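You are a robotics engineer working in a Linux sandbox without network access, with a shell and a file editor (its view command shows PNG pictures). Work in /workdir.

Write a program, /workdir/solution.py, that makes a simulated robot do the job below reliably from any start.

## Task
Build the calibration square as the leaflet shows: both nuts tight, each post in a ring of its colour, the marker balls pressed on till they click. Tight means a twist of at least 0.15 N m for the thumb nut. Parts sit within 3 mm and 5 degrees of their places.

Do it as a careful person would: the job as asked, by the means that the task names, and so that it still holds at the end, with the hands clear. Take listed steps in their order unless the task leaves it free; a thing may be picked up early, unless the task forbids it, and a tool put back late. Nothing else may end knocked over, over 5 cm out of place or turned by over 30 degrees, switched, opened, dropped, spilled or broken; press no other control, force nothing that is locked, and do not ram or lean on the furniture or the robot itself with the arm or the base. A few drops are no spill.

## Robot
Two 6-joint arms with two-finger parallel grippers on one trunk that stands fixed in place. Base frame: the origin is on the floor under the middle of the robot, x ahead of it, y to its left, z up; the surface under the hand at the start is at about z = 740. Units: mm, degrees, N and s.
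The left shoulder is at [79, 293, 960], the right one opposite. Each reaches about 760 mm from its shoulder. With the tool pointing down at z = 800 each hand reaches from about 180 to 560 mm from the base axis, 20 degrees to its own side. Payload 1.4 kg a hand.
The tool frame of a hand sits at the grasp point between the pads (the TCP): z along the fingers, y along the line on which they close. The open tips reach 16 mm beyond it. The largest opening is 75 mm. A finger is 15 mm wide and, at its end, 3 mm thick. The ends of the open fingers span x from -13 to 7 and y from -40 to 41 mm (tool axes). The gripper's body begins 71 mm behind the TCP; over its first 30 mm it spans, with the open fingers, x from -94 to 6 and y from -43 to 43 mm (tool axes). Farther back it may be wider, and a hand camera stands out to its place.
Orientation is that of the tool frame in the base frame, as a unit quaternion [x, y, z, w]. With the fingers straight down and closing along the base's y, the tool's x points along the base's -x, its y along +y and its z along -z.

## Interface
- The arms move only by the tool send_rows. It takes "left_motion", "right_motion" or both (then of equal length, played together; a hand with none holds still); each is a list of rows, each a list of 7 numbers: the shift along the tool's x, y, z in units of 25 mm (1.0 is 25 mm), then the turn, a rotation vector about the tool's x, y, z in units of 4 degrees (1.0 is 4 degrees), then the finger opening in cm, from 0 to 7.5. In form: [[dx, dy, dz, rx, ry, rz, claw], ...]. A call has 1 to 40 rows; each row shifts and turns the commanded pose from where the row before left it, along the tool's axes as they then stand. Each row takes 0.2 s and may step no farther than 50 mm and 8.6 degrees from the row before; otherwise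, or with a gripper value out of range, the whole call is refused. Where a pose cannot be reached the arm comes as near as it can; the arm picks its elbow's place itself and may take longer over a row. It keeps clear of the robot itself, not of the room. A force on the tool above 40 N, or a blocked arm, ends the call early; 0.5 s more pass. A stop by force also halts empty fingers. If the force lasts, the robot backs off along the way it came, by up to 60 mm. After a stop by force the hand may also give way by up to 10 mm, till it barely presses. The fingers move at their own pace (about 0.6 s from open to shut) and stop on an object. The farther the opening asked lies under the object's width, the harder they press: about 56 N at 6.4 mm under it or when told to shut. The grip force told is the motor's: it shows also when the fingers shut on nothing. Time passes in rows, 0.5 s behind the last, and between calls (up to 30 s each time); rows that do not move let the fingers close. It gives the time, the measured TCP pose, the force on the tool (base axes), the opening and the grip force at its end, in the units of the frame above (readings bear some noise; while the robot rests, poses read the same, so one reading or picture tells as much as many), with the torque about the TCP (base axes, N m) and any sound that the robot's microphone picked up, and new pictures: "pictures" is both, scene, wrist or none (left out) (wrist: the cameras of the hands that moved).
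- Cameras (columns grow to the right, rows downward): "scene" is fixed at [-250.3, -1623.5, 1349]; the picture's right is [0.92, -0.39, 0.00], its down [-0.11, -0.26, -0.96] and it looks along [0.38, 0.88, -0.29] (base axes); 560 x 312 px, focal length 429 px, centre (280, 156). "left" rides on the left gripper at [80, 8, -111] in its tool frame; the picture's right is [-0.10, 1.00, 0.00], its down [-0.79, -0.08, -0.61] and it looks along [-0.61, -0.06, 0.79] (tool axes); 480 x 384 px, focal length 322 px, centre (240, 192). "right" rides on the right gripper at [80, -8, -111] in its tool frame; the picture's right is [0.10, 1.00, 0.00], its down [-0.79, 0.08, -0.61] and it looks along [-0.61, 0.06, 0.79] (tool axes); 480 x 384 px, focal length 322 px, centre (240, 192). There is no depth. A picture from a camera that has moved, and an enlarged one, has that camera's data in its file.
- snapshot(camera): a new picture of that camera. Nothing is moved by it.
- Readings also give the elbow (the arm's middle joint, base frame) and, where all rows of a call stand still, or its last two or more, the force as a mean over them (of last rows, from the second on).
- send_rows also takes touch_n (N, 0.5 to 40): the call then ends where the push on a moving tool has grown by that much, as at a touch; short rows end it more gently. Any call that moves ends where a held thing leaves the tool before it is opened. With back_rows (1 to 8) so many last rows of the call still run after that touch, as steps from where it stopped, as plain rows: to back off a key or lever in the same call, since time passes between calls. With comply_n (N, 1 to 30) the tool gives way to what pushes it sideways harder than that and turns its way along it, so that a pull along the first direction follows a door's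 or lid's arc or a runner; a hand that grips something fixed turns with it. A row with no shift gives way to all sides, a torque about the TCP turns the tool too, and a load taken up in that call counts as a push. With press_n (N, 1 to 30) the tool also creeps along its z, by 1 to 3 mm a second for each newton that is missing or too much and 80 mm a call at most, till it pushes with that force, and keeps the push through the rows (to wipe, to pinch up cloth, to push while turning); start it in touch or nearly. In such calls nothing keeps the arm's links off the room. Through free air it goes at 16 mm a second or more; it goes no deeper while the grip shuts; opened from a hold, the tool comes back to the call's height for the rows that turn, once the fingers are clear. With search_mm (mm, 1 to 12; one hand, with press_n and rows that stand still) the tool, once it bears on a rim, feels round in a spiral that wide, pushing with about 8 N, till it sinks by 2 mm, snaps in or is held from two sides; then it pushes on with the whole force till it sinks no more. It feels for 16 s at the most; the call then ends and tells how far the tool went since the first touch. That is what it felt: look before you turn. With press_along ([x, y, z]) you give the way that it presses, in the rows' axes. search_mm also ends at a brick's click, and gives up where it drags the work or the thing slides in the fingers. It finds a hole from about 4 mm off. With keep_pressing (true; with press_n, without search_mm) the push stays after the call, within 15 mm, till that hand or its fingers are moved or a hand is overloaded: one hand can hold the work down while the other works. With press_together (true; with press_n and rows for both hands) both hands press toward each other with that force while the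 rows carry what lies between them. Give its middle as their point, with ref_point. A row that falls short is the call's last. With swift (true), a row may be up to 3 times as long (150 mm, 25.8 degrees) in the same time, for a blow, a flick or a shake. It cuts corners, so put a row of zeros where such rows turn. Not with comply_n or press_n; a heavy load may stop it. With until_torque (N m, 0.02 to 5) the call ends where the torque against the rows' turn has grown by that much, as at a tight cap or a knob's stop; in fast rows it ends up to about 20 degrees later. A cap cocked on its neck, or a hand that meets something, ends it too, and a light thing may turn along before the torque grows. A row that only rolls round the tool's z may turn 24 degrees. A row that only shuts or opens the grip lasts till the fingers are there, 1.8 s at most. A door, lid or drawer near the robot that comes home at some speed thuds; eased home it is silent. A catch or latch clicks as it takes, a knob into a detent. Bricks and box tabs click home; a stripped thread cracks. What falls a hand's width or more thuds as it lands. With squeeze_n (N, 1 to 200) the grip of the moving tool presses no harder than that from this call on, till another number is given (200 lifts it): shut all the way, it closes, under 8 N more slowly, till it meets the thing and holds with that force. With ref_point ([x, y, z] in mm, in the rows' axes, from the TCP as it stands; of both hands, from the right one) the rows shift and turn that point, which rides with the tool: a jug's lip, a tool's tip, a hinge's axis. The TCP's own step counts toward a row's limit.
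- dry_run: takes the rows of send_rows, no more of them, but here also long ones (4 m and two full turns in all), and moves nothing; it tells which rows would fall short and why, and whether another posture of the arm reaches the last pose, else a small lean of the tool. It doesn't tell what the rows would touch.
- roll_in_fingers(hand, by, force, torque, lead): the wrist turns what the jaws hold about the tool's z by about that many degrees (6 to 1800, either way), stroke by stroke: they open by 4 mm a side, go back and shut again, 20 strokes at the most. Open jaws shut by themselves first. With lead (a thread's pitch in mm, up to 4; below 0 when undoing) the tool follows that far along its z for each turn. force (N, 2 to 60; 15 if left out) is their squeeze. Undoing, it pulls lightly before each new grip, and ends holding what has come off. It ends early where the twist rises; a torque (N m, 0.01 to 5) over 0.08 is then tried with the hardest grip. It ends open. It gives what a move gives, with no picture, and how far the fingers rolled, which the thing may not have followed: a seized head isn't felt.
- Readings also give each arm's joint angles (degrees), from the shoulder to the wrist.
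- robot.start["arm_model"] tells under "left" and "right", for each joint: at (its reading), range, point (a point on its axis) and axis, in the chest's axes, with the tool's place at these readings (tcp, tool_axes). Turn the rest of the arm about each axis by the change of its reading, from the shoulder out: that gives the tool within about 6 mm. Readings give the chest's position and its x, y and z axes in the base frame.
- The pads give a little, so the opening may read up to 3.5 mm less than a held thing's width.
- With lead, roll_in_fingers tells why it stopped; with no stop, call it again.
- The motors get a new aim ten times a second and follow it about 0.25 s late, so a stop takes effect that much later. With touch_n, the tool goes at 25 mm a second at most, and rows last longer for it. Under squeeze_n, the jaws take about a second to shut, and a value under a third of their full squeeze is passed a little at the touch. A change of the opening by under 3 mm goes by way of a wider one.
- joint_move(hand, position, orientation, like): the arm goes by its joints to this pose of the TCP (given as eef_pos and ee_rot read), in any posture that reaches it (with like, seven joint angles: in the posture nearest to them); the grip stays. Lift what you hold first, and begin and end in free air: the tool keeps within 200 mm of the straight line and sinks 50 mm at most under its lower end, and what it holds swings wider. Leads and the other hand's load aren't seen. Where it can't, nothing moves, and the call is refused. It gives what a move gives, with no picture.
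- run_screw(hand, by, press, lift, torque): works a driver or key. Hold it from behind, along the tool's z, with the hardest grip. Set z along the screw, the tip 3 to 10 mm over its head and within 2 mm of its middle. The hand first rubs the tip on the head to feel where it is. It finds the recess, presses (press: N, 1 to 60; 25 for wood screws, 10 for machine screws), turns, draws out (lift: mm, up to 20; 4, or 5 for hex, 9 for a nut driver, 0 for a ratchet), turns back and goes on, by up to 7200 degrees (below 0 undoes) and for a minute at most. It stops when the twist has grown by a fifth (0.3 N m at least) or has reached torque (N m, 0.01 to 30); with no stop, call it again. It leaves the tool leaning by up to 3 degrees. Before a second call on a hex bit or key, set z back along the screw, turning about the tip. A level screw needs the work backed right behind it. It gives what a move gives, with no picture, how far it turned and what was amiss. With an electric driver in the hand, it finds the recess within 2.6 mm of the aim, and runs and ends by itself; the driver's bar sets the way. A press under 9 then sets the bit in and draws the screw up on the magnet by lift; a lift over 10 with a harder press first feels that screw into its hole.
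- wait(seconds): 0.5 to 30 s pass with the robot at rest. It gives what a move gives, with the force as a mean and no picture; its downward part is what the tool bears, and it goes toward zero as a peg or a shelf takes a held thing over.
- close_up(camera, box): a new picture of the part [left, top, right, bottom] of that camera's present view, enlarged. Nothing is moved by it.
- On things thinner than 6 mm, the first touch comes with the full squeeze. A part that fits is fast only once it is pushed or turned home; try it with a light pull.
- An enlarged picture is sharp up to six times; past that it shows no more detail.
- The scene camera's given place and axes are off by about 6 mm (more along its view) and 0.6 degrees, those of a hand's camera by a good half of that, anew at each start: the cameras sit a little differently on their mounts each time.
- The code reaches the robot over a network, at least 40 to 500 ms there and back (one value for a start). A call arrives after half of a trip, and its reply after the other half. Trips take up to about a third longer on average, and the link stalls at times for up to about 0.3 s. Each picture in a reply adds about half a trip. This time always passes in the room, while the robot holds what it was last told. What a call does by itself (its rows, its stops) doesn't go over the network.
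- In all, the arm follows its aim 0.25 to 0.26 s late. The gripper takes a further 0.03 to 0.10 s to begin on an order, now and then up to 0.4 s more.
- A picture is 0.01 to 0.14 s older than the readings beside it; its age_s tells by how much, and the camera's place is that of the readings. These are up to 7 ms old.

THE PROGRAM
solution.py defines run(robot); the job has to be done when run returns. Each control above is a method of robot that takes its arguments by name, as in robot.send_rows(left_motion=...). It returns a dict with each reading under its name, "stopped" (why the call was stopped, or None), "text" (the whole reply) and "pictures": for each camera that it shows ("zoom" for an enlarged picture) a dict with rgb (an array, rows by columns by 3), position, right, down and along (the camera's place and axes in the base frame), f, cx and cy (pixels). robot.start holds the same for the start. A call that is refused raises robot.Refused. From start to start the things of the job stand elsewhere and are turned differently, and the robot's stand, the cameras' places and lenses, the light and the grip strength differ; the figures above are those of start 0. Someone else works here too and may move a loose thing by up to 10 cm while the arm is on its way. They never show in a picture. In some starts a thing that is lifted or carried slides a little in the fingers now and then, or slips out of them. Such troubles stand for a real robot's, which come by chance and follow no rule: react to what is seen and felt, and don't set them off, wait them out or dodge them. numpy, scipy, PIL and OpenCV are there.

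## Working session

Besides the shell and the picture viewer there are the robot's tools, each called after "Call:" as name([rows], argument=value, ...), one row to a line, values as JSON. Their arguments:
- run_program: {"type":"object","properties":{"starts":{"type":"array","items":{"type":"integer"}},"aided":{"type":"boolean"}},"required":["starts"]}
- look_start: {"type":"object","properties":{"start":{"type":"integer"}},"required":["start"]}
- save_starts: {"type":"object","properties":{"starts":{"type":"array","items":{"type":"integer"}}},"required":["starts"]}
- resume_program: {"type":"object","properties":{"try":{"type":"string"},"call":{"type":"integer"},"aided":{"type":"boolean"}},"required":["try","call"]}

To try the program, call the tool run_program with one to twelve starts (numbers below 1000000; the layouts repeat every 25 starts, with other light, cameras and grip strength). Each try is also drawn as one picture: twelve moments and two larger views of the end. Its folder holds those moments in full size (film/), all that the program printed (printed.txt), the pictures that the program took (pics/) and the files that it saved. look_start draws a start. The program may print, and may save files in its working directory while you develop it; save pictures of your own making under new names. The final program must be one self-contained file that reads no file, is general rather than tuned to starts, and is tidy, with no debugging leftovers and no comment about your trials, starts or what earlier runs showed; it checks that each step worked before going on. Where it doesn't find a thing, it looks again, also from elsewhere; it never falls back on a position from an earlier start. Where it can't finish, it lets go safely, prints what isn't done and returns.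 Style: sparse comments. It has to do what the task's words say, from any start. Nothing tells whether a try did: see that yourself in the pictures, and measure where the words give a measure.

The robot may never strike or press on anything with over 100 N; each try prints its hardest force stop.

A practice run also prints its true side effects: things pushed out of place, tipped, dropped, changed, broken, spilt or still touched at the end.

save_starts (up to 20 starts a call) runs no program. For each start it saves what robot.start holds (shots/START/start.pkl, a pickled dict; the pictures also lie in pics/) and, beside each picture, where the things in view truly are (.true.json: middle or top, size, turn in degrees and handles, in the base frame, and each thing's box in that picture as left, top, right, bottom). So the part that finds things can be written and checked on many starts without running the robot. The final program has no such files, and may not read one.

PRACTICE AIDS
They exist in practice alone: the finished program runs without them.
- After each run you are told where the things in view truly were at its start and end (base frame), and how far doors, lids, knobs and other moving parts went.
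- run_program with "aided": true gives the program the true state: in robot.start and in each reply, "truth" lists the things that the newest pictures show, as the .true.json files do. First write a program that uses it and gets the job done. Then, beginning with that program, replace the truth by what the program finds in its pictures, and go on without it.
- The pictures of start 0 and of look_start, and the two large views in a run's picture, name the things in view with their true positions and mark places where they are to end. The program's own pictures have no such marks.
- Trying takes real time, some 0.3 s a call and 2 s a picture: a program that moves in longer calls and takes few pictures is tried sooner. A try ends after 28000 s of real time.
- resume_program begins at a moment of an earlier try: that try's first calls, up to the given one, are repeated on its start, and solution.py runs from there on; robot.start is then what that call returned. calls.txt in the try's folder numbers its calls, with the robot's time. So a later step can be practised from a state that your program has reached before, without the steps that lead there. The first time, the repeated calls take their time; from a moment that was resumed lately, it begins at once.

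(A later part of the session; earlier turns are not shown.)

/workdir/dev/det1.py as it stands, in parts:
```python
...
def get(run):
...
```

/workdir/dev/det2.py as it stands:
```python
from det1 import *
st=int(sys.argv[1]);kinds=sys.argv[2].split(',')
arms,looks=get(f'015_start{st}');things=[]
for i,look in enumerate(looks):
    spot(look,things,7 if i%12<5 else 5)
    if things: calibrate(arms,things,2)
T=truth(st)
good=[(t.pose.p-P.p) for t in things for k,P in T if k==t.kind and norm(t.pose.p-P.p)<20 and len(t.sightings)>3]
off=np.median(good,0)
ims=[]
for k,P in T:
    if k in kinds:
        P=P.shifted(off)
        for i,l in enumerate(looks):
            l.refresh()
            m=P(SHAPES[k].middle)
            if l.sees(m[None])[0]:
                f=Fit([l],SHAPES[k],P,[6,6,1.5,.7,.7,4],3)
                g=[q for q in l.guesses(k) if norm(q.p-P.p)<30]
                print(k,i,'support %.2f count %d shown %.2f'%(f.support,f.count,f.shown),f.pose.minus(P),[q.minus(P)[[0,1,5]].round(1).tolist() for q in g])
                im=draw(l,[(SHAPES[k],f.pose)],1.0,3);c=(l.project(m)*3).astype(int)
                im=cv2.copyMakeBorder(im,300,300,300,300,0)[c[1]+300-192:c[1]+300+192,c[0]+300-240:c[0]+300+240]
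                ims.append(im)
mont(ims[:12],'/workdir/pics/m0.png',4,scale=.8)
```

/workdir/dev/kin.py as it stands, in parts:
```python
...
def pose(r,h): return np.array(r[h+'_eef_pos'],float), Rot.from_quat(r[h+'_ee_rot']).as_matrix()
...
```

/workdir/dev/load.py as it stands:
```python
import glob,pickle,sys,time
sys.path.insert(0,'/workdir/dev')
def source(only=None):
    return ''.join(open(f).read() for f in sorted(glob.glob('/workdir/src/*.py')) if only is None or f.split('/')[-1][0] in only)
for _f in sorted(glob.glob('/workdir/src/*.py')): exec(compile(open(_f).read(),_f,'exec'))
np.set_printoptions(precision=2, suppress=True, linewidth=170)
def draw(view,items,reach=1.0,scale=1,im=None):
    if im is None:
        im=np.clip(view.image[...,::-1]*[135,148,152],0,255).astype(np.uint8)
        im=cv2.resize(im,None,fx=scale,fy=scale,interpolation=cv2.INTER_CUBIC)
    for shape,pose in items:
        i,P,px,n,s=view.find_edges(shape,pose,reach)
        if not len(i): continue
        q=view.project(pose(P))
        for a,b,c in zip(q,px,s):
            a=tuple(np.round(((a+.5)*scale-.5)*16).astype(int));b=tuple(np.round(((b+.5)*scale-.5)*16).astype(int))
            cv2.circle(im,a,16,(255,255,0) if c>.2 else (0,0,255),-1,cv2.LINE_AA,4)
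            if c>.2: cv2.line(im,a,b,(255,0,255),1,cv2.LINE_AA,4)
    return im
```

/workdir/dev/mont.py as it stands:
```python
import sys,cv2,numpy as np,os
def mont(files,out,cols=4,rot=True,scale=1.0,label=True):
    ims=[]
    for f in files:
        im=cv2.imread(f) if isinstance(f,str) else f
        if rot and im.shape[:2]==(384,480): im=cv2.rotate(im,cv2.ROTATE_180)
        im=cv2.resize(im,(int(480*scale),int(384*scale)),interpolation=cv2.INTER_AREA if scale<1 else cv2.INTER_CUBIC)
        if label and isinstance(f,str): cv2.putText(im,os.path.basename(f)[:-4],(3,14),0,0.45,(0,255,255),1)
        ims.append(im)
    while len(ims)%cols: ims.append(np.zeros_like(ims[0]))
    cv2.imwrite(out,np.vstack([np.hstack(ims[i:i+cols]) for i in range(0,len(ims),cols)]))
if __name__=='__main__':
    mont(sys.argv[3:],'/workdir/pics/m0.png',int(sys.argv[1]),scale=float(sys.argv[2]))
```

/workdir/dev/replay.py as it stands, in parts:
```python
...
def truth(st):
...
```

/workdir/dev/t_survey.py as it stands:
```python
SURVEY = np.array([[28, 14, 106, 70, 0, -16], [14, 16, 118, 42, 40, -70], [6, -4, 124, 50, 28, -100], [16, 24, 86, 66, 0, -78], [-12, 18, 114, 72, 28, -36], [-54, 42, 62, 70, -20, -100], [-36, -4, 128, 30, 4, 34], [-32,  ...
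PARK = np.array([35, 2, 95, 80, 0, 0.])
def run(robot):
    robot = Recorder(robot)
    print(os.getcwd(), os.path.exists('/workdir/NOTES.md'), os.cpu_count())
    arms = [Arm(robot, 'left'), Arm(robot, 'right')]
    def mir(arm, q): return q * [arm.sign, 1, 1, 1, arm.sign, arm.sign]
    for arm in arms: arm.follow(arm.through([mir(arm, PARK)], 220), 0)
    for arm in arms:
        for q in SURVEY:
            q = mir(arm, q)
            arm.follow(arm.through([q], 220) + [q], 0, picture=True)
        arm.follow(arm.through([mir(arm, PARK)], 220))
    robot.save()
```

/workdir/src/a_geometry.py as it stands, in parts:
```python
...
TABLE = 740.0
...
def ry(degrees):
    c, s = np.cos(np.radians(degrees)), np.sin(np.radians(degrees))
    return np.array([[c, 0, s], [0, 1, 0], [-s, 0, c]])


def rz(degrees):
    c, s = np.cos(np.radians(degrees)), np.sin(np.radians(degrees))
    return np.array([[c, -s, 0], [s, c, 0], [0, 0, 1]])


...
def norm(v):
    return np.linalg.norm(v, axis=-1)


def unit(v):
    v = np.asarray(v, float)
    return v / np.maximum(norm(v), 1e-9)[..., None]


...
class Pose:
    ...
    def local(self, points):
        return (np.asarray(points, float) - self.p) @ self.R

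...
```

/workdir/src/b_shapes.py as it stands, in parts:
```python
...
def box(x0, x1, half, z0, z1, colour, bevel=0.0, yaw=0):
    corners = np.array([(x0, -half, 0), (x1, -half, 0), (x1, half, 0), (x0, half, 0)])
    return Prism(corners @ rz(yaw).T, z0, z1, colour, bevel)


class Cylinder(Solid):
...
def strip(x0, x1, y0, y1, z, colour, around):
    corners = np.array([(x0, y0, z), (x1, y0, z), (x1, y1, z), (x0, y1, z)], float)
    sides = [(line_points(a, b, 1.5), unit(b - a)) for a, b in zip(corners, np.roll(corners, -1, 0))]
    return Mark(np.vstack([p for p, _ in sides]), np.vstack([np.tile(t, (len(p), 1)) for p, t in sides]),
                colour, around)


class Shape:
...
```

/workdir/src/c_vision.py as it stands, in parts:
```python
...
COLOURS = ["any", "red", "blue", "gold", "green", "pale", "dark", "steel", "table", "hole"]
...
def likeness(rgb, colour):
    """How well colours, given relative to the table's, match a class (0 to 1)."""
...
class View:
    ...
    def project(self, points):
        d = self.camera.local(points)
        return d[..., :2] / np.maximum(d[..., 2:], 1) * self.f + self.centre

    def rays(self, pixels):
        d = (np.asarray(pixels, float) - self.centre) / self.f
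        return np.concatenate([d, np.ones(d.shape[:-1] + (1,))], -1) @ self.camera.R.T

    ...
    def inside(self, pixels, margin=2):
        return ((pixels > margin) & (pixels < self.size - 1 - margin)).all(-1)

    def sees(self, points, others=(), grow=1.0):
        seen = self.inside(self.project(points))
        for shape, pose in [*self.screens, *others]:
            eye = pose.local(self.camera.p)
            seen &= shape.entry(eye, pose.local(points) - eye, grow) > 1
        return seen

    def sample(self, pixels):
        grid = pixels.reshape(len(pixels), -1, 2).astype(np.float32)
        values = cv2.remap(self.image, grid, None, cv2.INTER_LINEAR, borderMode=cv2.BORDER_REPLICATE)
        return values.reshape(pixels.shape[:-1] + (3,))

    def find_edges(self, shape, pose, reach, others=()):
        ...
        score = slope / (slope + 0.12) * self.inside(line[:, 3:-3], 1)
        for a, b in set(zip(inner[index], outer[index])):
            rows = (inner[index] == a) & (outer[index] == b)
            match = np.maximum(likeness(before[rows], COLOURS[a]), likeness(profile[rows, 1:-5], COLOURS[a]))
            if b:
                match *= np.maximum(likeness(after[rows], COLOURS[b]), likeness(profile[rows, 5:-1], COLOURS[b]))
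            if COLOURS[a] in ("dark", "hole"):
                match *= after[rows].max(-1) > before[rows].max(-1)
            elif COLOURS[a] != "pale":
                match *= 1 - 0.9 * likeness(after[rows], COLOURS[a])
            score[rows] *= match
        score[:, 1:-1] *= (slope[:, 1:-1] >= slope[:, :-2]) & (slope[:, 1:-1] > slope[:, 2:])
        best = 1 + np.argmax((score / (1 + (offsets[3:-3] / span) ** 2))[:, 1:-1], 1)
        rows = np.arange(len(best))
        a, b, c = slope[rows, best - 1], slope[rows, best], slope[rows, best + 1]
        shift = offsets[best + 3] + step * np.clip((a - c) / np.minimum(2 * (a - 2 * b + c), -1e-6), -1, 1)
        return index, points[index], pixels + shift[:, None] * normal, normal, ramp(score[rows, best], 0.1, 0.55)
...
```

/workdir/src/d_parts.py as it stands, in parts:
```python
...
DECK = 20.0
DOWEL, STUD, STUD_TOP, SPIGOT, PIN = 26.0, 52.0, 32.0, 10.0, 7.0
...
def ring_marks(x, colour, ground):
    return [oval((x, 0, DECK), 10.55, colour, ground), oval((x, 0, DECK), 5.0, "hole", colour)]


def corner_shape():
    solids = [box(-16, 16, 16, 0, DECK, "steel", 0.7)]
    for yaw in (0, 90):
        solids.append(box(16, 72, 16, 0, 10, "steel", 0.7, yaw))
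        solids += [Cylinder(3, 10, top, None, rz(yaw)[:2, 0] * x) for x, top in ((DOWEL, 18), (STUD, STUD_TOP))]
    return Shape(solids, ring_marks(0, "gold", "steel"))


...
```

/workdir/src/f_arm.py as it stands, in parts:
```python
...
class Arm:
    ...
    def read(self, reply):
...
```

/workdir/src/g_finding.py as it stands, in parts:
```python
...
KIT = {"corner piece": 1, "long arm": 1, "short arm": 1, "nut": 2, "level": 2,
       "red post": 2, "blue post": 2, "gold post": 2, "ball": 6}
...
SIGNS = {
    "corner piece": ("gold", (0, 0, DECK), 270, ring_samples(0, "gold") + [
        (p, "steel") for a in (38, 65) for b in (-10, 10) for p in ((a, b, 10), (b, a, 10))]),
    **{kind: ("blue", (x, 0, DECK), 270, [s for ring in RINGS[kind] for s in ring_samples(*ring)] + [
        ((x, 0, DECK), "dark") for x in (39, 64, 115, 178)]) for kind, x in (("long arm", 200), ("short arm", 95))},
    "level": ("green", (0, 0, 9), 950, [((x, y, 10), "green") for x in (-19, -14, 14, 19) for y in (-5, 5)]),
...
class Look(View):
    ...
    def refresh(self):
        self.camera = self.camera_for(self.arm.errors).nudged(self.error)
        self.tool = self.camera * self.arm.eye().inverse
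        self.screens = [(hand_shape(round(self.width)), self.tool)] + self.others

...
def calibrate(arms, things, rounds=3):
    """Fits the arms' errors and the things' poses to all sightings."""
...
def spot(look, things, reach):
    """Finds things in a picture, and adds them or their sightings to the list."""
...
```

View /workdir/pics/m0.png

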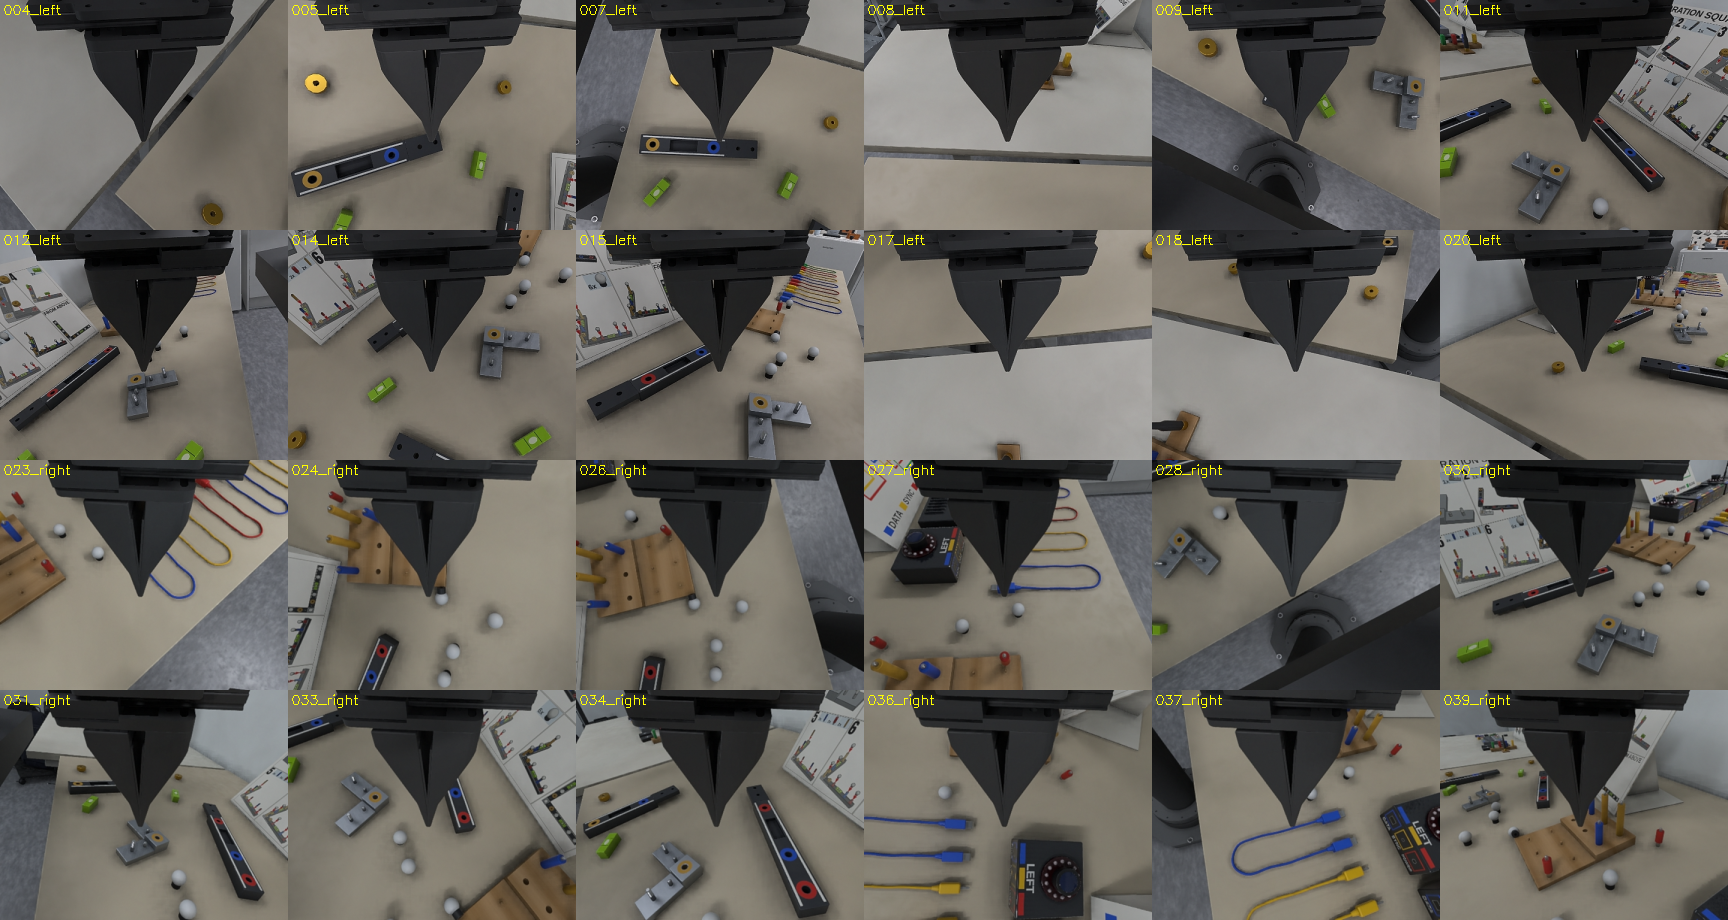

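```bash
cd /workdir/dev && export OMP_NUM_THREADS=1 && python - <<'EOF'
import json,collections
names=collections.Counter()
for st in range(20):
    seen={}
    for k in('scene','left','right'):
        for t in json.load(open(f'/workdir/shots/{st}/pics/000_{k}.true.json'))['things']:
            names[t['name']]+=1
            if 'yaw' not in t: print('  noyaw',t)
            elif t['name'] not in ('spirit level','thumb nut','marker ball','tall gold post','medium blue post','short red post'): seen[t['name']]=t
    if st>8: print(st,{k[:5]:(*[round(x) for x in t['centre'][:2]],round(t['yaw'])) for k,t in seen.items()})
print(names)
print(t)
EOF
cat > ext.py <<'EOF'
from replay import *
for k in KIT:
    P=np.array([p.p for st in range(20) for a,p in truth(st) if a==k]);print(k,len(P),P.min(0),np.percentile(P,10,0),np.percentile(P,90,0),P.max(0))
EOF
python ext.py
```

```text
  noyaw {'name': 'blue data lead', 'centre': [298.0, -455.0, 743.0], 'corners': [[379.0, -429.0, 747.0], [236.0, -434.0, 742.0], [232.0, -472.0, 742.0], [379.0, -481.0, 747.0]], 'top_z': 747.0}
  noyaw {'name': 'blue data lead', 'centre': [298.0, -455.0, 743.0], 'corners': [[379.0, -429.0, 747.0], [236.0, -434.0, 742.0], [232.0, -472.0, 742.0], [379.0, -481.0, 747.0]], 'top_z': 747.0}
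  noyaw {'name': 'blue data lead', 'centre': [298.0, -455.0, 743.0], 'corners': [[379.0, -429.0, 747.0], [236.0, -434.0, 742.0], [232.0, -472.0, 742.0], [379.0, -481.0, 747.0]], 'top_z': 747.0, 'box': [219, 0, 281, 139]}
9 {'corne': (294, 64, 99), 'long ': (467, -74, 24), 'short': (231, 252, -88)}
10 {'corne': (347, -106, 2), 'long ': (514, 24, -87), 'short': (430, 272, 178)}
11 {'corne': (494, 272, 24), 'long ': (495, -133, -3), 'short': (499, 6, 83)}
12 {'corne': (268, -61, 156), 'long ': (545, 129, -70), 'short': (438, 84, 84)}
13 {'corne': (277, -136, -128), 'long ': (540, -71, -75), 'short': (475, 217, -146)}
14 {'corne': (334, 157, 23), 'long ': (357, -21, -6), 'short': (288, 433, 143)}
15 {'corne': (234, -170, 153), 'long ': (474, -153, -86), 'short': (452, 118, -15)}
16 {'corne': (357, -109, -157), 'long ': (557, -146, 84), 'short': (463, 74, 1)}
17 {'corne': (531, 185, 152), 'long ': (696, 16, -96), 'short': (673, 352, -87)}
18 {'corne': (382, -122, 87), 'long ': (622, 36, -74), 'short': (496, 254, -178)}
19 {'corne': (409, -56, 62), 'long ': (623, -191, 98), 'short': (455, 204, 18)}
Counter({'marker ball': 198, 'spirit level': 120, 'thumb nut': 120, 'short red post': 117, 'tall gold post': 111, 'medium blue post': 111, 'corner piece': 60, 'long arm': 60, 'short arm': 60, 'blue data lead': 3})
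{'name': 'marker ball', 'centre': [538.0, -576.0, 754.0], 'size': [21.0, 21.0, 28.0], 'yaw': -125.0, 'tilt': 0, 'foot_top_z': [740.0, 768.0], 'box': [183, 247, 197, 265]}
corner piece 20 [ 246.02 -279.72  740.  ] [ 272.12 -152.06  740.  ] [488.13 200.42 740.  ] [568.87 242.04 740.  ]
long arm 20 [ 214.29 -333.1   740.  ] [ 350.12 -280.35  740.  ] [643.51 173.99 740.  ] [711.   263.85 740.  ]
short arm 20 [ 223.28 -109.14  740.  ] [229.24 -34.63 740.  ] [617.43 363.66 740.  ] [697.72 467.84 740.  ]
nut 40 [ 220. -188.  740.] [303.4 -76.4 740. ] [596.2 314.5 740. ] [647. 435. 740.]
level 40 [248. -98. 740.] [300.9 -16.9 740. ] [546.6 352.  740. ] [632. 390. 740.]
red post 39 [ 222. -550.  740.] [ 275.4 -413.6  740. ] [627.  -99.4 740. ] [708. 104. 748.]
blue post 37 [ 414. -542.  747.] [ 469. -457.  747.] [ 597.4 -217.6  747. ] [ 656. -128.  747.]
gold post 37 [ 459. -545.  747.] [ 501.6 -457.8  747. ] [ 620.4 -258.4  747. ] [ 652. -167.  747.]
ball 66 [ 225. -576.  733.] [ 293.5 -473.   740. ] [597. -55. 740.] [705.  94. 748.]
```

```bash
cd /workdir/dev && export OMP_NUM_THREADS=1 && python - <<'EOF'
import json,collections
for st in range(20):
    for t in json.load(open(f'/workdir/shots/{st}/pics/000_scene.true.json'))['things']+json.load(open(f'/workdir/shots/{st}/pics/000_right.true.json'))['things']:
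        if 'yaw' in t and (t['tilt']>0 or t['foot_top_z'][0] not in (740,747)): print(st,t)
EOF
```

```text
4 {'name': 'short red post', 'centre': [454.0, -350.0, 767.0], 'size': [13.0, 13.0, 39.0], 'yaw': -144.0, 'tilt': 0, 'foot_top_z': [748.0, 787.0], 'box': [271, 119, 275, 131]}
4 {'name': 'marker ball', 'centre': [431.0, -215.0, 751.0], 'size': [21.0, 21.0, 28.0], 'yaw': 166.0, 'tilt': 107, 'foot_top_z': [733.0, 769.0], 'box': [266, 140, 274, 149]}
4 {'name': 'short red post', 'centre': [454.0, -350.0, 767.0], 'size': [13.0, 13.0, 39.0], 'yaw': -144.0, 'tilt': 0, 'foot_top_z': [748.0, 787.0], 'box': [45, 153, 65, 173]}
4 {'name': 'marker ball', 'centre': [431.0, -215.0, 751.0], 'size': [21.0, 21.0, 28.0], 'yaw': 166.0, 'tilt': 107, 'foot_top_z': [733.0, 769.0], 'box': [154, 139, 177, 155]}
5 {'name': 'marker ball', 'centre': [456.0, -472.0, 762.0], 'size': [21.0, 21.0, 28.0], 'yaw': 180.0, 'tilt': 0, 'foot_top_z': [748.0, 776.0], 'box': [338, 216, 346, 228]}
5 {'name': 'marker ball', 'centre': [456.0, -472.0, 762.0], 'size': [21.0, 21.0, 28.0], 'yaw': 180.0, 'tilt': 0, 'foot_top_z': [748.0, 776.0], 'box': [79, 185, 98, 201]}
7 {'name': 'short red post', 'centre': [376.0, -349.0, 767.0], 'size': [13.0, 13.0, 39.0], 'yaw': 172.0, 'tilt': 0, 'foot_top_z': [748.0, 787.0], 'box': [329, 134, 334, 147]}
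7 {'name': 'short red post', 'centre': [376.0, -349.0, 767.0], 'size': [13.0, 13.0, 39.0], 'yaw': 172.0, 'tilt': 0, 'foot_top_z': [748.0, 787.0], 'box': [325, 146, 341, 168]}
9 {'name': 'marker ball', 'centre': [405.0, -220.0, 762.0], 'size': [21.0, 21.0, 28.0], 'yaw': 172.0, 'tilt': 0, 'foot_top_z': [748.0, 776.0], 'box': [298, 131, 304, 139]}
9 {'name': 'marker ball', 'centre': [405.0, -220.0, 762.0], 'size': [21.0, 21.0, 28.0], 'yaw': 172.0, 'tilt': 0, 'foot_top_z': [748.0, 776.0], 'box': [408, 167, 428, 187]}
10 {'name': 'marker ball', 'centre': [452.0, -209.0, 762.0], 'size': [21.0, 21.0, 28.0], 'yaw': -97.0, 'tilt': 0, 'foot_top_z': [748.0, 776.0], 'box': [288, 132, 295, 142]}
10 {'name': 'marker ball', 'centre': [452.0, -209.0, 762.0], 'size': [21.0, 21.0, 28.0], 'yaw': -97.0, 'tilt': 0, 'foot_top_z': [748.0, 776.0], 'box': [199, 143, 218, 165]}
13 {'name': 'short red post', 'centre': [419.0, -373.0, 767.0], 'size': [13.0, 13.0, 39.0], 'yaw': 31.0, 'tilt': 0, 'foot_top_z': [748.0, 787.0], 'box': [300, 116, 304, 128]}
13 {'name': 'marker ball', 'centre': [456.0, -329.0, 762.0], 'size': [21.0, 21.0, 28.0], 'yaw': -74.0, 'tilt': 0, 'foot_top_z': [748.0, 776.0], 'box': [282, 122, 289, 131]}
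13 {'name': 'short red post', 'centre': [419.0, -373.0, 767.0], 'size': [13.0, 13.0, 39.0], 'yaw': 31.0, 'tilt': 0, 'foot_top_z': [748.0, 787.0], 'box': [306, 197, 311, 219]}
13 {'name': 'marker ball', 'centre': [456.0, -329.0, 762.0], 'size': [21.0, 21.0, 28.0], 'yaw': -74.0, 'tilt': 0, 'foot_top_z': [748.0, 776.0]}
```

```bash
cd /workdir/dev && export OMP_NUM_THREADS=1 && python - <<'EOF'
import re
p='/workdir/src/d_parts.py';s=open(p).read()
s=s.replace('''    solids = [box(-16, 16, 16, 0, DECK, "steel", 0.7)]
    for yaw in (0, 90):
        solids.append(box(16, 72, 16, 0, 10, "steel", 0.7, yaw))
        solids += [Cylinder(3, 10, top, None, rz(yaw)[:2, 0] * x) for x, top in ((DOWEL, 18), (STUD, STUD_TOP))]
    return Shape(solids, ring_marks(0, "gold", "steel"))
''','''    solids = [box(-16, 16, 16, 0, DECK, None)]
    for yaw in (0, 90):
        solids.append(box(16, 72, 16, 0, 10, None, yaw=yaw))
        solids += [Cylinder(3, 10, top, None, rz(yaw)[:2, 0] * x) for x, top in ((DOWEL, 18), (STUD, STUD_TOP))]
    tops = [strip(-15.8, 15.8, -15.8, 15.8, DECK, "steel", "any"), strip(15, 71.8, -15.8, 15.8, 10, "steel", "any"),
            strip(-15.8, 15.8, 15, 71.8, 10, "steel", "any")]
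    return Shape(solids, tops + ring_marks(0, "gold", "steel"))
''')
open(p,'w').write(s)
p='/workdir/src/c_vision.py';s=open(p).read()
s=s.replace('''            elif COLOURS[a] != "pale":''','''            elif COLOURS[a] not in ("pale", "steel"):''')
open(p,'w').write(s)
EOF
python det2.py 13 "corner piece"; python det2.py 1 "corner piece"; python det2.py 0 "corner piece"
cat > gm.py <<'EOF'
from det1 import *
ims=[]
for st in (0,1,4,6,13,17):
    arms,looks=get(f'015_start{st}');things=[]
    for i,look in enumerate(looks):
        spot(look,things,7 if i%12<5 else 5)
        if things: calibrate(arms,things,2)
    pickle.dump([a.errors for a in arms],open(f'/tmp/err{st}.pkl','wb'))
    X,Y=np.meshgrid(np.arange(900,120,-2.5),np.arange(620,-760,-2.5),indexing='ij');G=np.stack([X,Y,X*0+TABLE],-1)
    best=np.zeros(X.shape);col=np.zeros(X.shape+(3,));n=np.zeros(X.shape);tab=np.zeros(X.shape)
    for l in looks:
        l.refresh();px=l.project(G);ok=l.inside(px)&(l.camera.local(G)[...,2]>0)
        yy,xx=np.mgrid[:384:4,:480:4];r=l.rays(np.stack([xx,yy],-1).reshape(-1,2))
        free=l.sees(l.camera.p+r*300,grow=3).reshape(xx.shape);ok&=free[np.clip(px[...,1]/4,0,95).astype(int),np.clip(px[...,0]/4,0,119).astype(int)]
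        c=l.sample(px);w=ok*unit(l.camera.p-G)[...,2]**3/norm(G-l.camera.p)
        tab+=ok*(likeness(c,'table')>.5);n+=ok
        m=w>best;best[m]=w[m];col[m]=c[m]
    a=np.clip(col[...,::-1]*[135,148,152],0,255).astype(np.uint8);b=np.stack([(tab>0)*255,tab/np.maximum(n,1)*255,np.minimum(n*30,255)],-1).astype(np.uint8)
    ims.append(np.vstack([a,b]))
cv2.imwrite('/workdir/pics/m0.png',np.vstack([np.hstack(ims[:3]),np.hstack(ims[3:])]))
EOF
python gm.py
```

```text
corner piece 4 support 0.98 count 263 shown 0.86 [-0.92  1.08  0.4   0.12 -0.37  0.5 ] [[-0.4, 0.7, -2.0]]
corner piece 6 support 0.88 count 272 shown 1.00 [-1.09  0.36 -0.57  0.13 -0.2   0.52] []
corner piece 8 support 0.84 count 135 shown 0.51 [-1.54  0.07 -0.73 -0.03  0.22  0.36] []
corner piece 13 support 1.00 count 94 shown 0.28 [-1.32  0.85 -0.73  0.04 -0.2   0.4 ] []
corner piece 14 support 0.94 count 312 shown 1.00 [-1.21  1.21 -1.88 -0.19  0.07  0.18] []
corner piece 6 support 0.69 count 209 shown 1.00 [-0.16 -0.36 -0.4   0.1   0.3  -0.3 ] []
corner piece 8 support 0.78 count 235 shown 1.00 [-0.98 -3.13 -1.76 -0.17  0.15  0.21] []
corner piece 11 support 0.53 count 117 shown 0.75 [-0.07  0.91 -0.53 -0.12  0.28 -0.52] []
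corner piece 12 support 1.00 count 88 shown 0.26 [ 0.02 -0.32 -0.95 -0.01  0.21  0.08] []
corner piece 14 support 0.92 count 218 shown 0.72 [ 0.29 -0.46 -0.12 -0.28  0.07 -0.03] []
corner piece 16 support 0.95 count 226 shown 0.73 [ 0.23 -0.5   0.32 -0.01  0.1  -0.02] [[0.5, -1.0, -0.0]]
corner piece 22 support 0.90 count 226 shown 0.76 [-0.22  0.69 -1.98 -0.32  0.15 -0.11] []
corner piece 0 support 0.98 count 158 shown 0.51 [-1.07 -0.65 -0.77  0.15  0.04  0.49] []
corner piece 2 support 0.97 count 304 shown 0.97 [-1.42  1.99 -0.57 -0.33 -0.14  0.77] [[-1.7, 2.5, 1.0]]
corner piece 5 support 0.75 count 227 shown 1.00 [-1.22  0.44 -0.62 -0.27 -0.25 -0.02] []
corner piece 11 support 0.89 count 279 shown 0.95 [-0.62 -0.21 -1.13 -0.4   0.33 -0.02] []
corner piece 20 support 0.65 count 153 shown 0.78 [-1.23  0.18  0.15 -0.29 -0.41  0.04] []
corner piece 23 support 0.57 count 166 shown 1.00 [-3.04  0.45 -0.06  0.1  -0.14 -0.67] []
```

View /workdir/pics/m0.png

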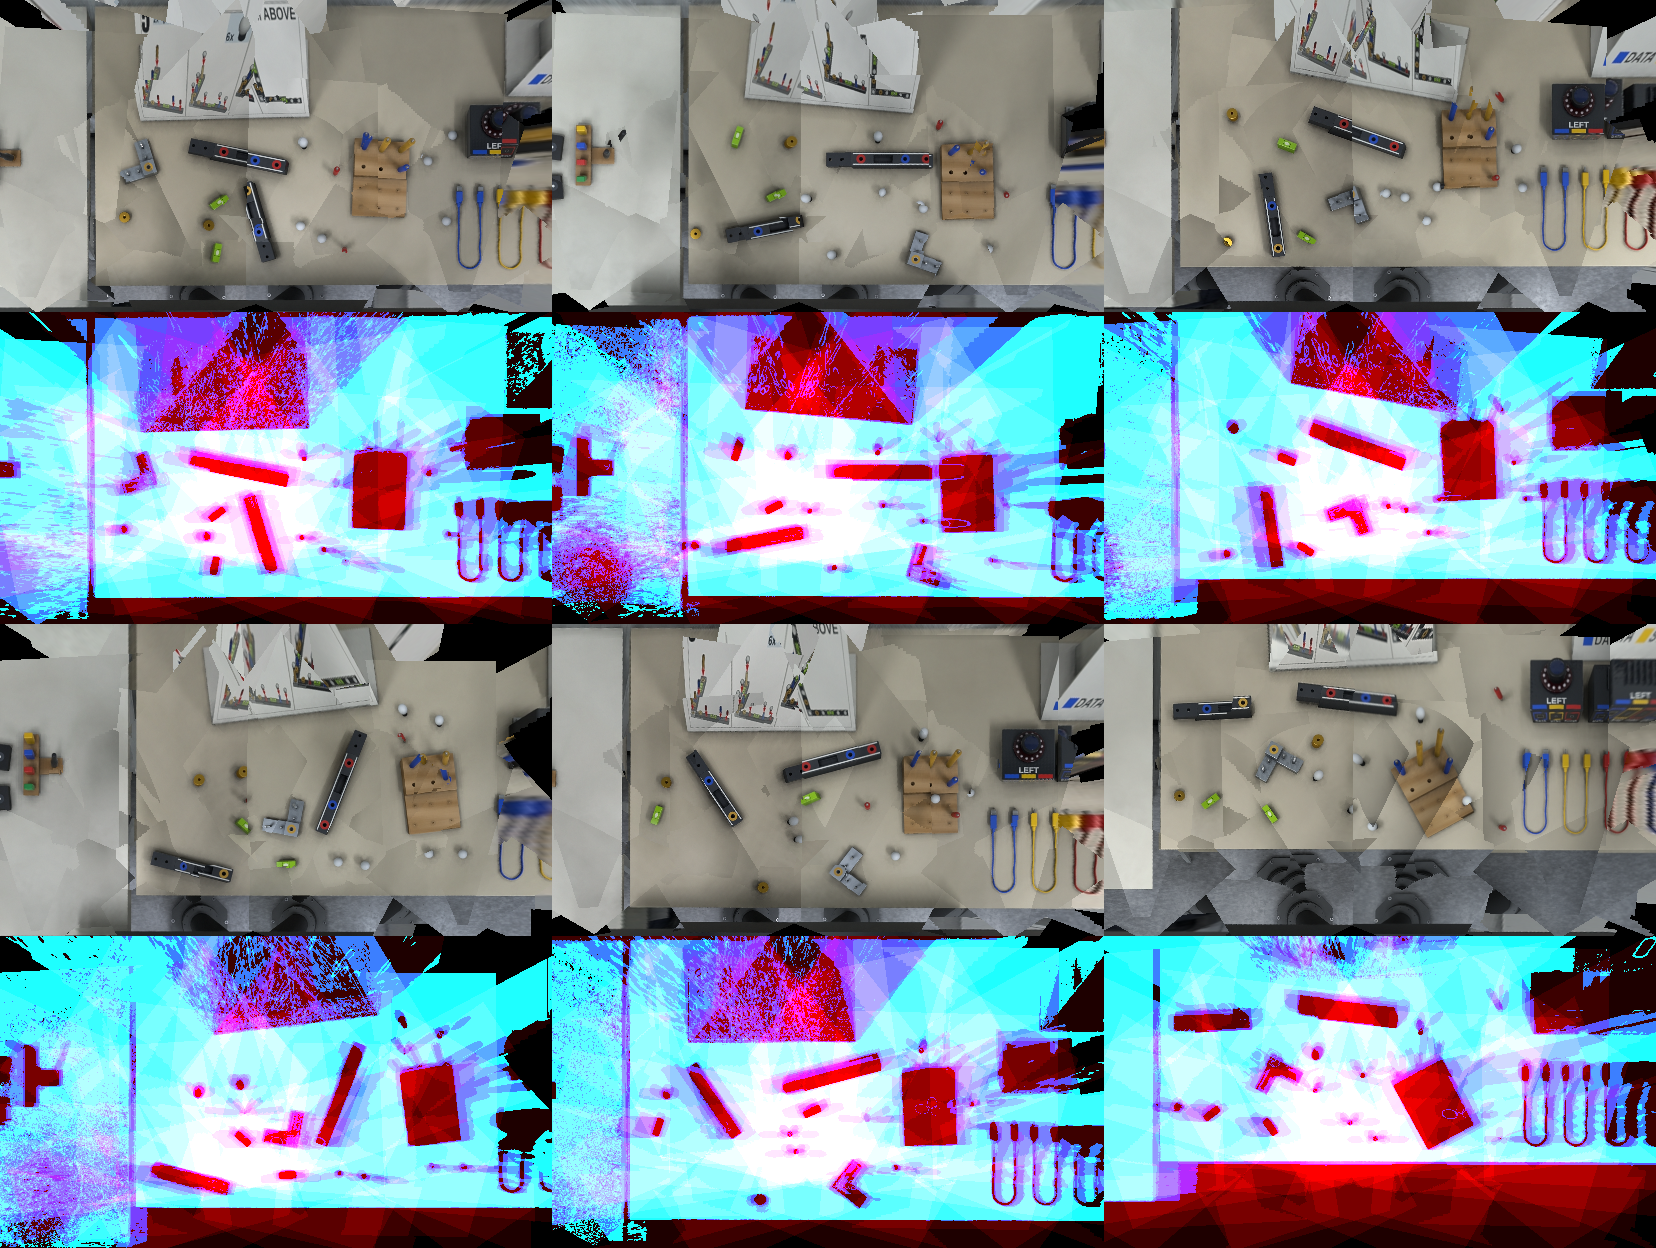

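```bash
cd /workdir/dev && export OMP_NUM_THREADS=1 && cat > gm.py <<'EOF'
from det1 import *
import warnings;warnings.simplefilter('ignore')
ims=[]
for st in (0,1,4,6,13,17):
    arms,looks=get(f'015_start{st}')
    for a,e in zip(arms,pickle.load(open(f'/tmp/err{st}.pkl','rb'))): a.errors=e
    X,Y=np.meshgrid(np.arange(900,120,-5.),np.arange(620,-760,-5.),indexing='ij');G=np.stack([X,Y,X*0+TABLE],-1)
    S=[]
    for l in looks:
        l.refresh();px=l.project(G);ok=l.inside(px)&(l.camera.local(G)[...,2]>0)&(unit(l.camera.p-G)[...,2]>.45)
        yy,xx=np.mgrid[:384:4,:480:4];r=l.rays(np.stack([xx,yy],-1).reshape(-1,2))
        free=l.sees(l.camera.p+r*300,grow=3).reshape(xx.shape);ok&=free[np.clip(px[...,1]/4,0,95).astype(int),np.clip(px[...,0]/4,0,119).astype(int)]
        l.image=cv2.GaussianBlur(l.image,(0,0),1.2)
        c=l.sample(px)+.03;c=np.stack([np.log(c[...,2]/c[...,0]),np.log(c[...,1]**2/c[...,0]/c[...,2]),c[...,1]],-1);c[~ok]=np.nan;S.append(c)
    M=np.nanmedian(S,0)
    a=cv2.applyColorMap(np.clip(np.nan_to_num(M[...,0],nan=-1)*600+128,0,255).astype(np.uint8),cv2.COLORMAP_JET);b=np.repeat(np.clip(np.nan_to_num(M[...,2:])*180,0,255).astype(np.uint8),3,2)
    ims.append(cv2.resize(np.vstack([a,b]),None,fx=1.6,fy=1.6))
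cv2.imwrite('/workdir/pics/m0.png',np.vstack([np.hstack(ims[:3]),np.hstack(ims[3:])]))
EOF
python gm.py
```

```text
(no output)
```

View /workdir/pics/m0.png

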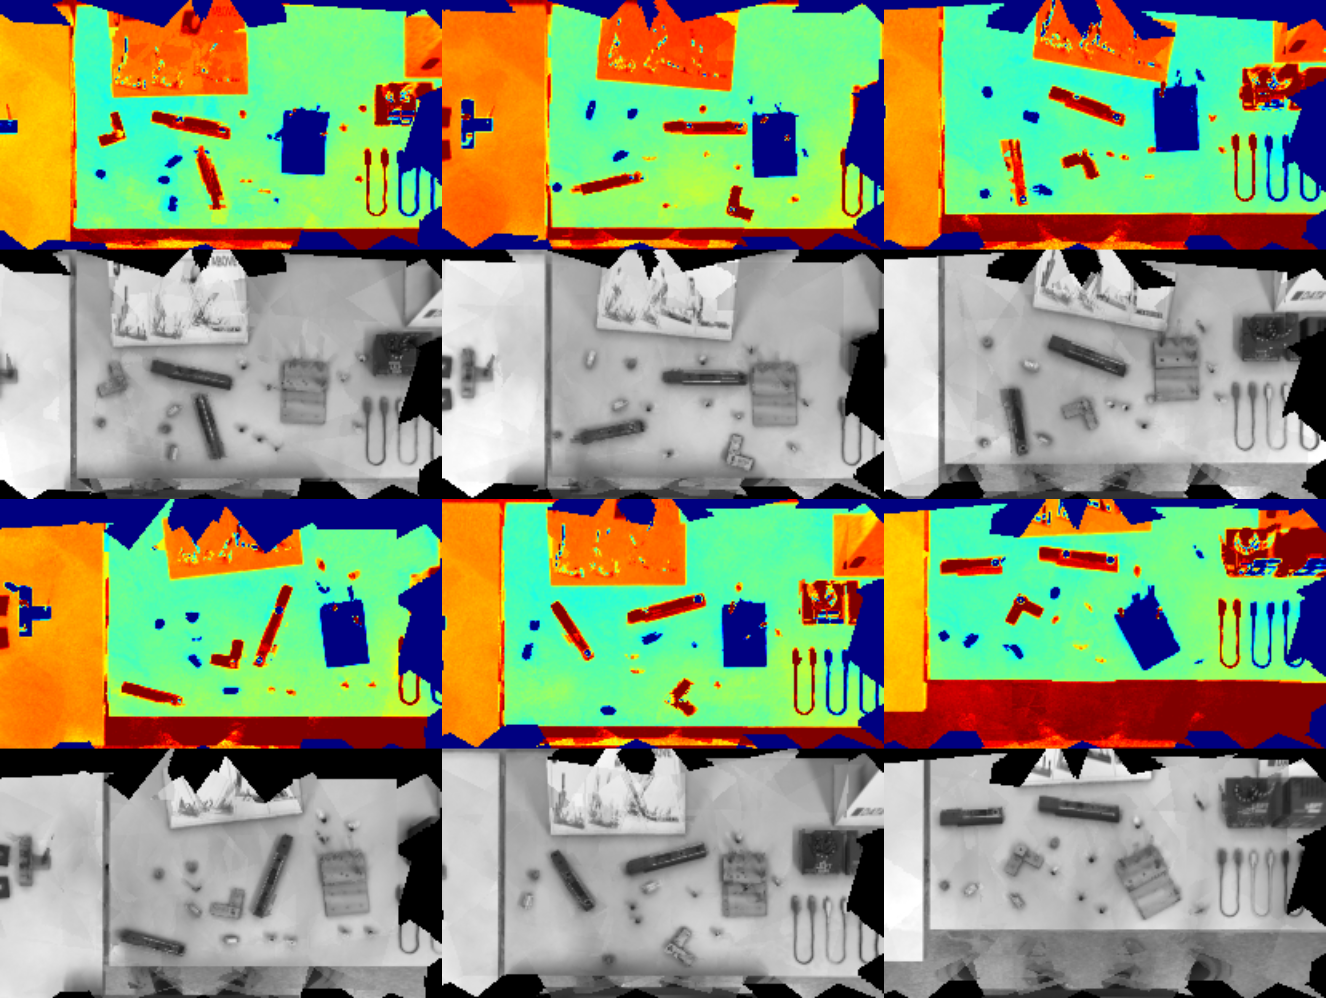

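```bash
cd /workdir/dev && export OMP_NUM_THREADS=1 && cat > lean.py <<'EOF'
from det1 import *
import warnings;warnings.simplefilter('ignore')
from scipy.optimize import minimize
ims=[]
for st,x0,y0,yaw in ((0,603,60,1),(13,632,75,0)):
    arms,looks=get(f'015_start{st}')
    for a,e in zip(arms,pickle.load(open(f'/tmp/err{st}.pkl','rb'))): a.errors=e
    for l in looks: l.refresh();l.image=cv2.GaussianBlur(l.image,(0,0),1.5)
    def tex(p,U,V):
        P=Pose((p[0],y0,TABLE),rz(p[1])@ry(90-p[2]));G=P(np.stack([U*0,V,U],-1));S=[]
        for l in looks:
            ok=l.sees(G.reshape(-1,3),grow=3).reshape(U.shape)&(l.camera.local(G)[...,2]>0)&(unit(P.local(l.camera.p))[0]<-.3)
            if ok.mean()<.1: continue
            c=l.sample(l.project(G))[...,1];c=c/np.median(c[ok]);c[~ok]=np.nan;S.append(c)
        return np.array(S)
    U,V=np.meshgrid(np.arange(150,10,-4.),np.arange(180,-180,-4.),indexing='ij')
    f=lambda p:np.nanmean(np.nanvar(tex(p,U,V),0))
    best=min(((x0,yaw,a) for a in range(40,85,4)),key=f);r=minimize(f,best,method='Nelder-Mead',options=dict(maxfev=80,initial_simplex=np.vstack([best,best+np.diag([5,1,2])])));print(st,r.x,r.fun)
    U,V=np.meshgrid(np.arange(360,-20,-1.5),np.arange(300,-300,-1.5),indexing='ij')
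    ims.append(np.clip(np.nan_to_num(np.nanmedian(tex(r.x,U,V),0))*200,0,255).astype(np.uint8))
cv2.imwrite('/workdir/pics/m0.png',np.hstack(ims))
EOF
python lean.py
```

```text
0 [597.99   1.41  60.41] 0.0012926894705742598
13 [628.14   0.14  60.65] 0.0016265060985460877
```

View /workdir/pics/m0.png

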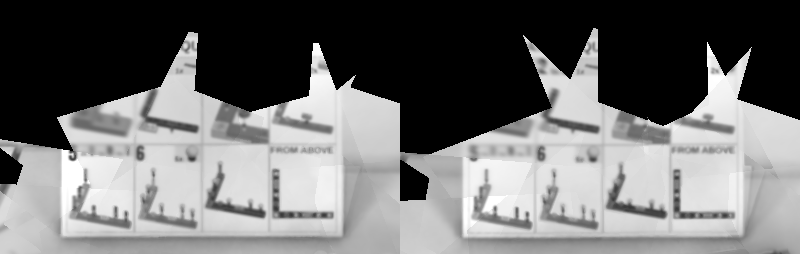

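```bash
cd /workdir/dev && export OMP_NUM_THREADS=1 && cat > col1.py <<'EOF'
from det1 import *
import matplotlib
EOF
cat > col1.py <<'EOF'
from det1 import *
D={}
for st in (0,1,4,6,13,17):
    arms,looks=get(f'015_start{st}');things=[]
    for a,e in zip(arms,pickle.load(open(f'/tmp/err{st}.pkl','rb'))): a.errors=e
    for l in looks: spot(l,things,3)
    calibrate(arms,things,2)
    for t in things:
        if len(t.sightings)<2: continue
        S=SIGNS[t.kind][3];P=np.array([p for p,_ in S]);C=np.array([c for _,c in S])
        for l in looks:
            l.refresh();W=t.pose(P);ok=l.sees(W,[(o.shape,o.pose) for o in things if o is not t and len(o.sightings)>1],3)&(norm(W-l.camera.p)<480)
            c=l.sample(l.project(W))+.03;f=np.c_[np.log(c[:,0]/c[:,1]),np.log(c[:,2]/c[:,1]),c[:,1]]
            for k in set(C):
                if (ok&(C==k)).sum()>1: D.setdefault((t.kind,k),[]).append(np.r_[np.median(f[ok&(C==k)],0),np.median(likeness(c[ok&(C==k)]-.03,k))])
for k,v in sorted(D.items()):
    v=np.array(v);print(k[0],k[1],len(v),*[np.percentile(v[:,i],[3,15,50,85,97]) for i in range(3)],'ok %.2f'%(v[:,3]>.45).mean())
EOF
python col1.py
```

```text
ball pale 183 [-0.08 -0.07 -0.07 -0.06 -0.05] [0.1  0.11 0.12 0.13 0.14] [0.89 0.96 1.1  1.22 1.32] ok 1.00
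blue post blue 44 [-0.55 -0.52 -0.47 -0.38 -0.25] [0.77 0.81 0.86 0.89 0.9 ] [0.29 0.32 0.36 0.42 0.44] ok 1.00
corner piece gold 29 [0.15 0.17 0.18 0.19 0.2 ] [-0.77 -0.73 -0.63 -0.49 -0.41] [0.75 0.81 0.87 0.94 0.97] ok 0.79
corner piece steel 36 [-0.1  -0.1  -0.09 -0.08 -0.08] [0.13 0.14 0.15 0.17 0.17] [0.68 0.73 0.79 1.   1.21] ok 1.00
gold post gold 46 [0.21 0.22 0.23 0.24 0.26] [-0.99 -0.96 -0.91 -0.86 -0.74] [0.52 0.58 0.68 0.74 0.79] ok 1.00
level green 94 [-0.36 -0.35 -0.33 -0.32 -0.3 ] [-1.5  -1.37 -1.21 -1.11 -0.98] [0.64 0.75 0.93 1.11 1.24] ok 1.00
long arm blue 26 [-0.67 -0.63 -0.59 -0.46 -0.4 ] [0.77 0.81 0.89 0.91 0.93] [0.42 0.47 0.49 0.54 0.54] ok 1.00
long arm dark 39 [-0.11 -0.1  -0.09 -0.08 -0.07] [0.15 0.16 0.17 0.18 0.19] [0.32 0.34 0.37 0.4  0.42] ok 1.00
long arm red 46 [0.85 0.94 1.12 1.17 1.19] [0.05 0.06 0.07 0.09 0.1 ] [0.27 0.29 0.32 0.35 0.41] ok 1.00
nut gold 65 [0.16 0.17 0.19 0.2  0.21] [-1.05 -1.   -0.94 -0.83 -0.73] [0.52 0.58 0.67 0.76 1.26] ok 1.00
red post red 39 [0.83 1.   1.08 1.12 1.17] [-0.12 -0.08 -0.04  0.03  0.06] [0.21 0.23 0.26 0.31 0.34] ok 1.00
short arm blue 34 [-0.68 -0.64 -0.56 -0.45 -0.38] [0.75 0.82 0.88 0.91 0.93] [0.42 0.46 0.49 0.54 0.56] ok 1.00
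short arm dark 39 [-0.11 -0.1  -0.09 -0.08 -0.07] [0.16 0.16 0.17 0.18 0.19] [0.32 0.36 0.39 0.43 0.51] ok 0.92
short arm gold 40 [0.16 0.17 0.19 0.2  0.21] [-0.79 -0.75 -0.67 -0.56 -0.46] [0.75 0.81 0.89 0.97 1.  ] ok 0.90
```

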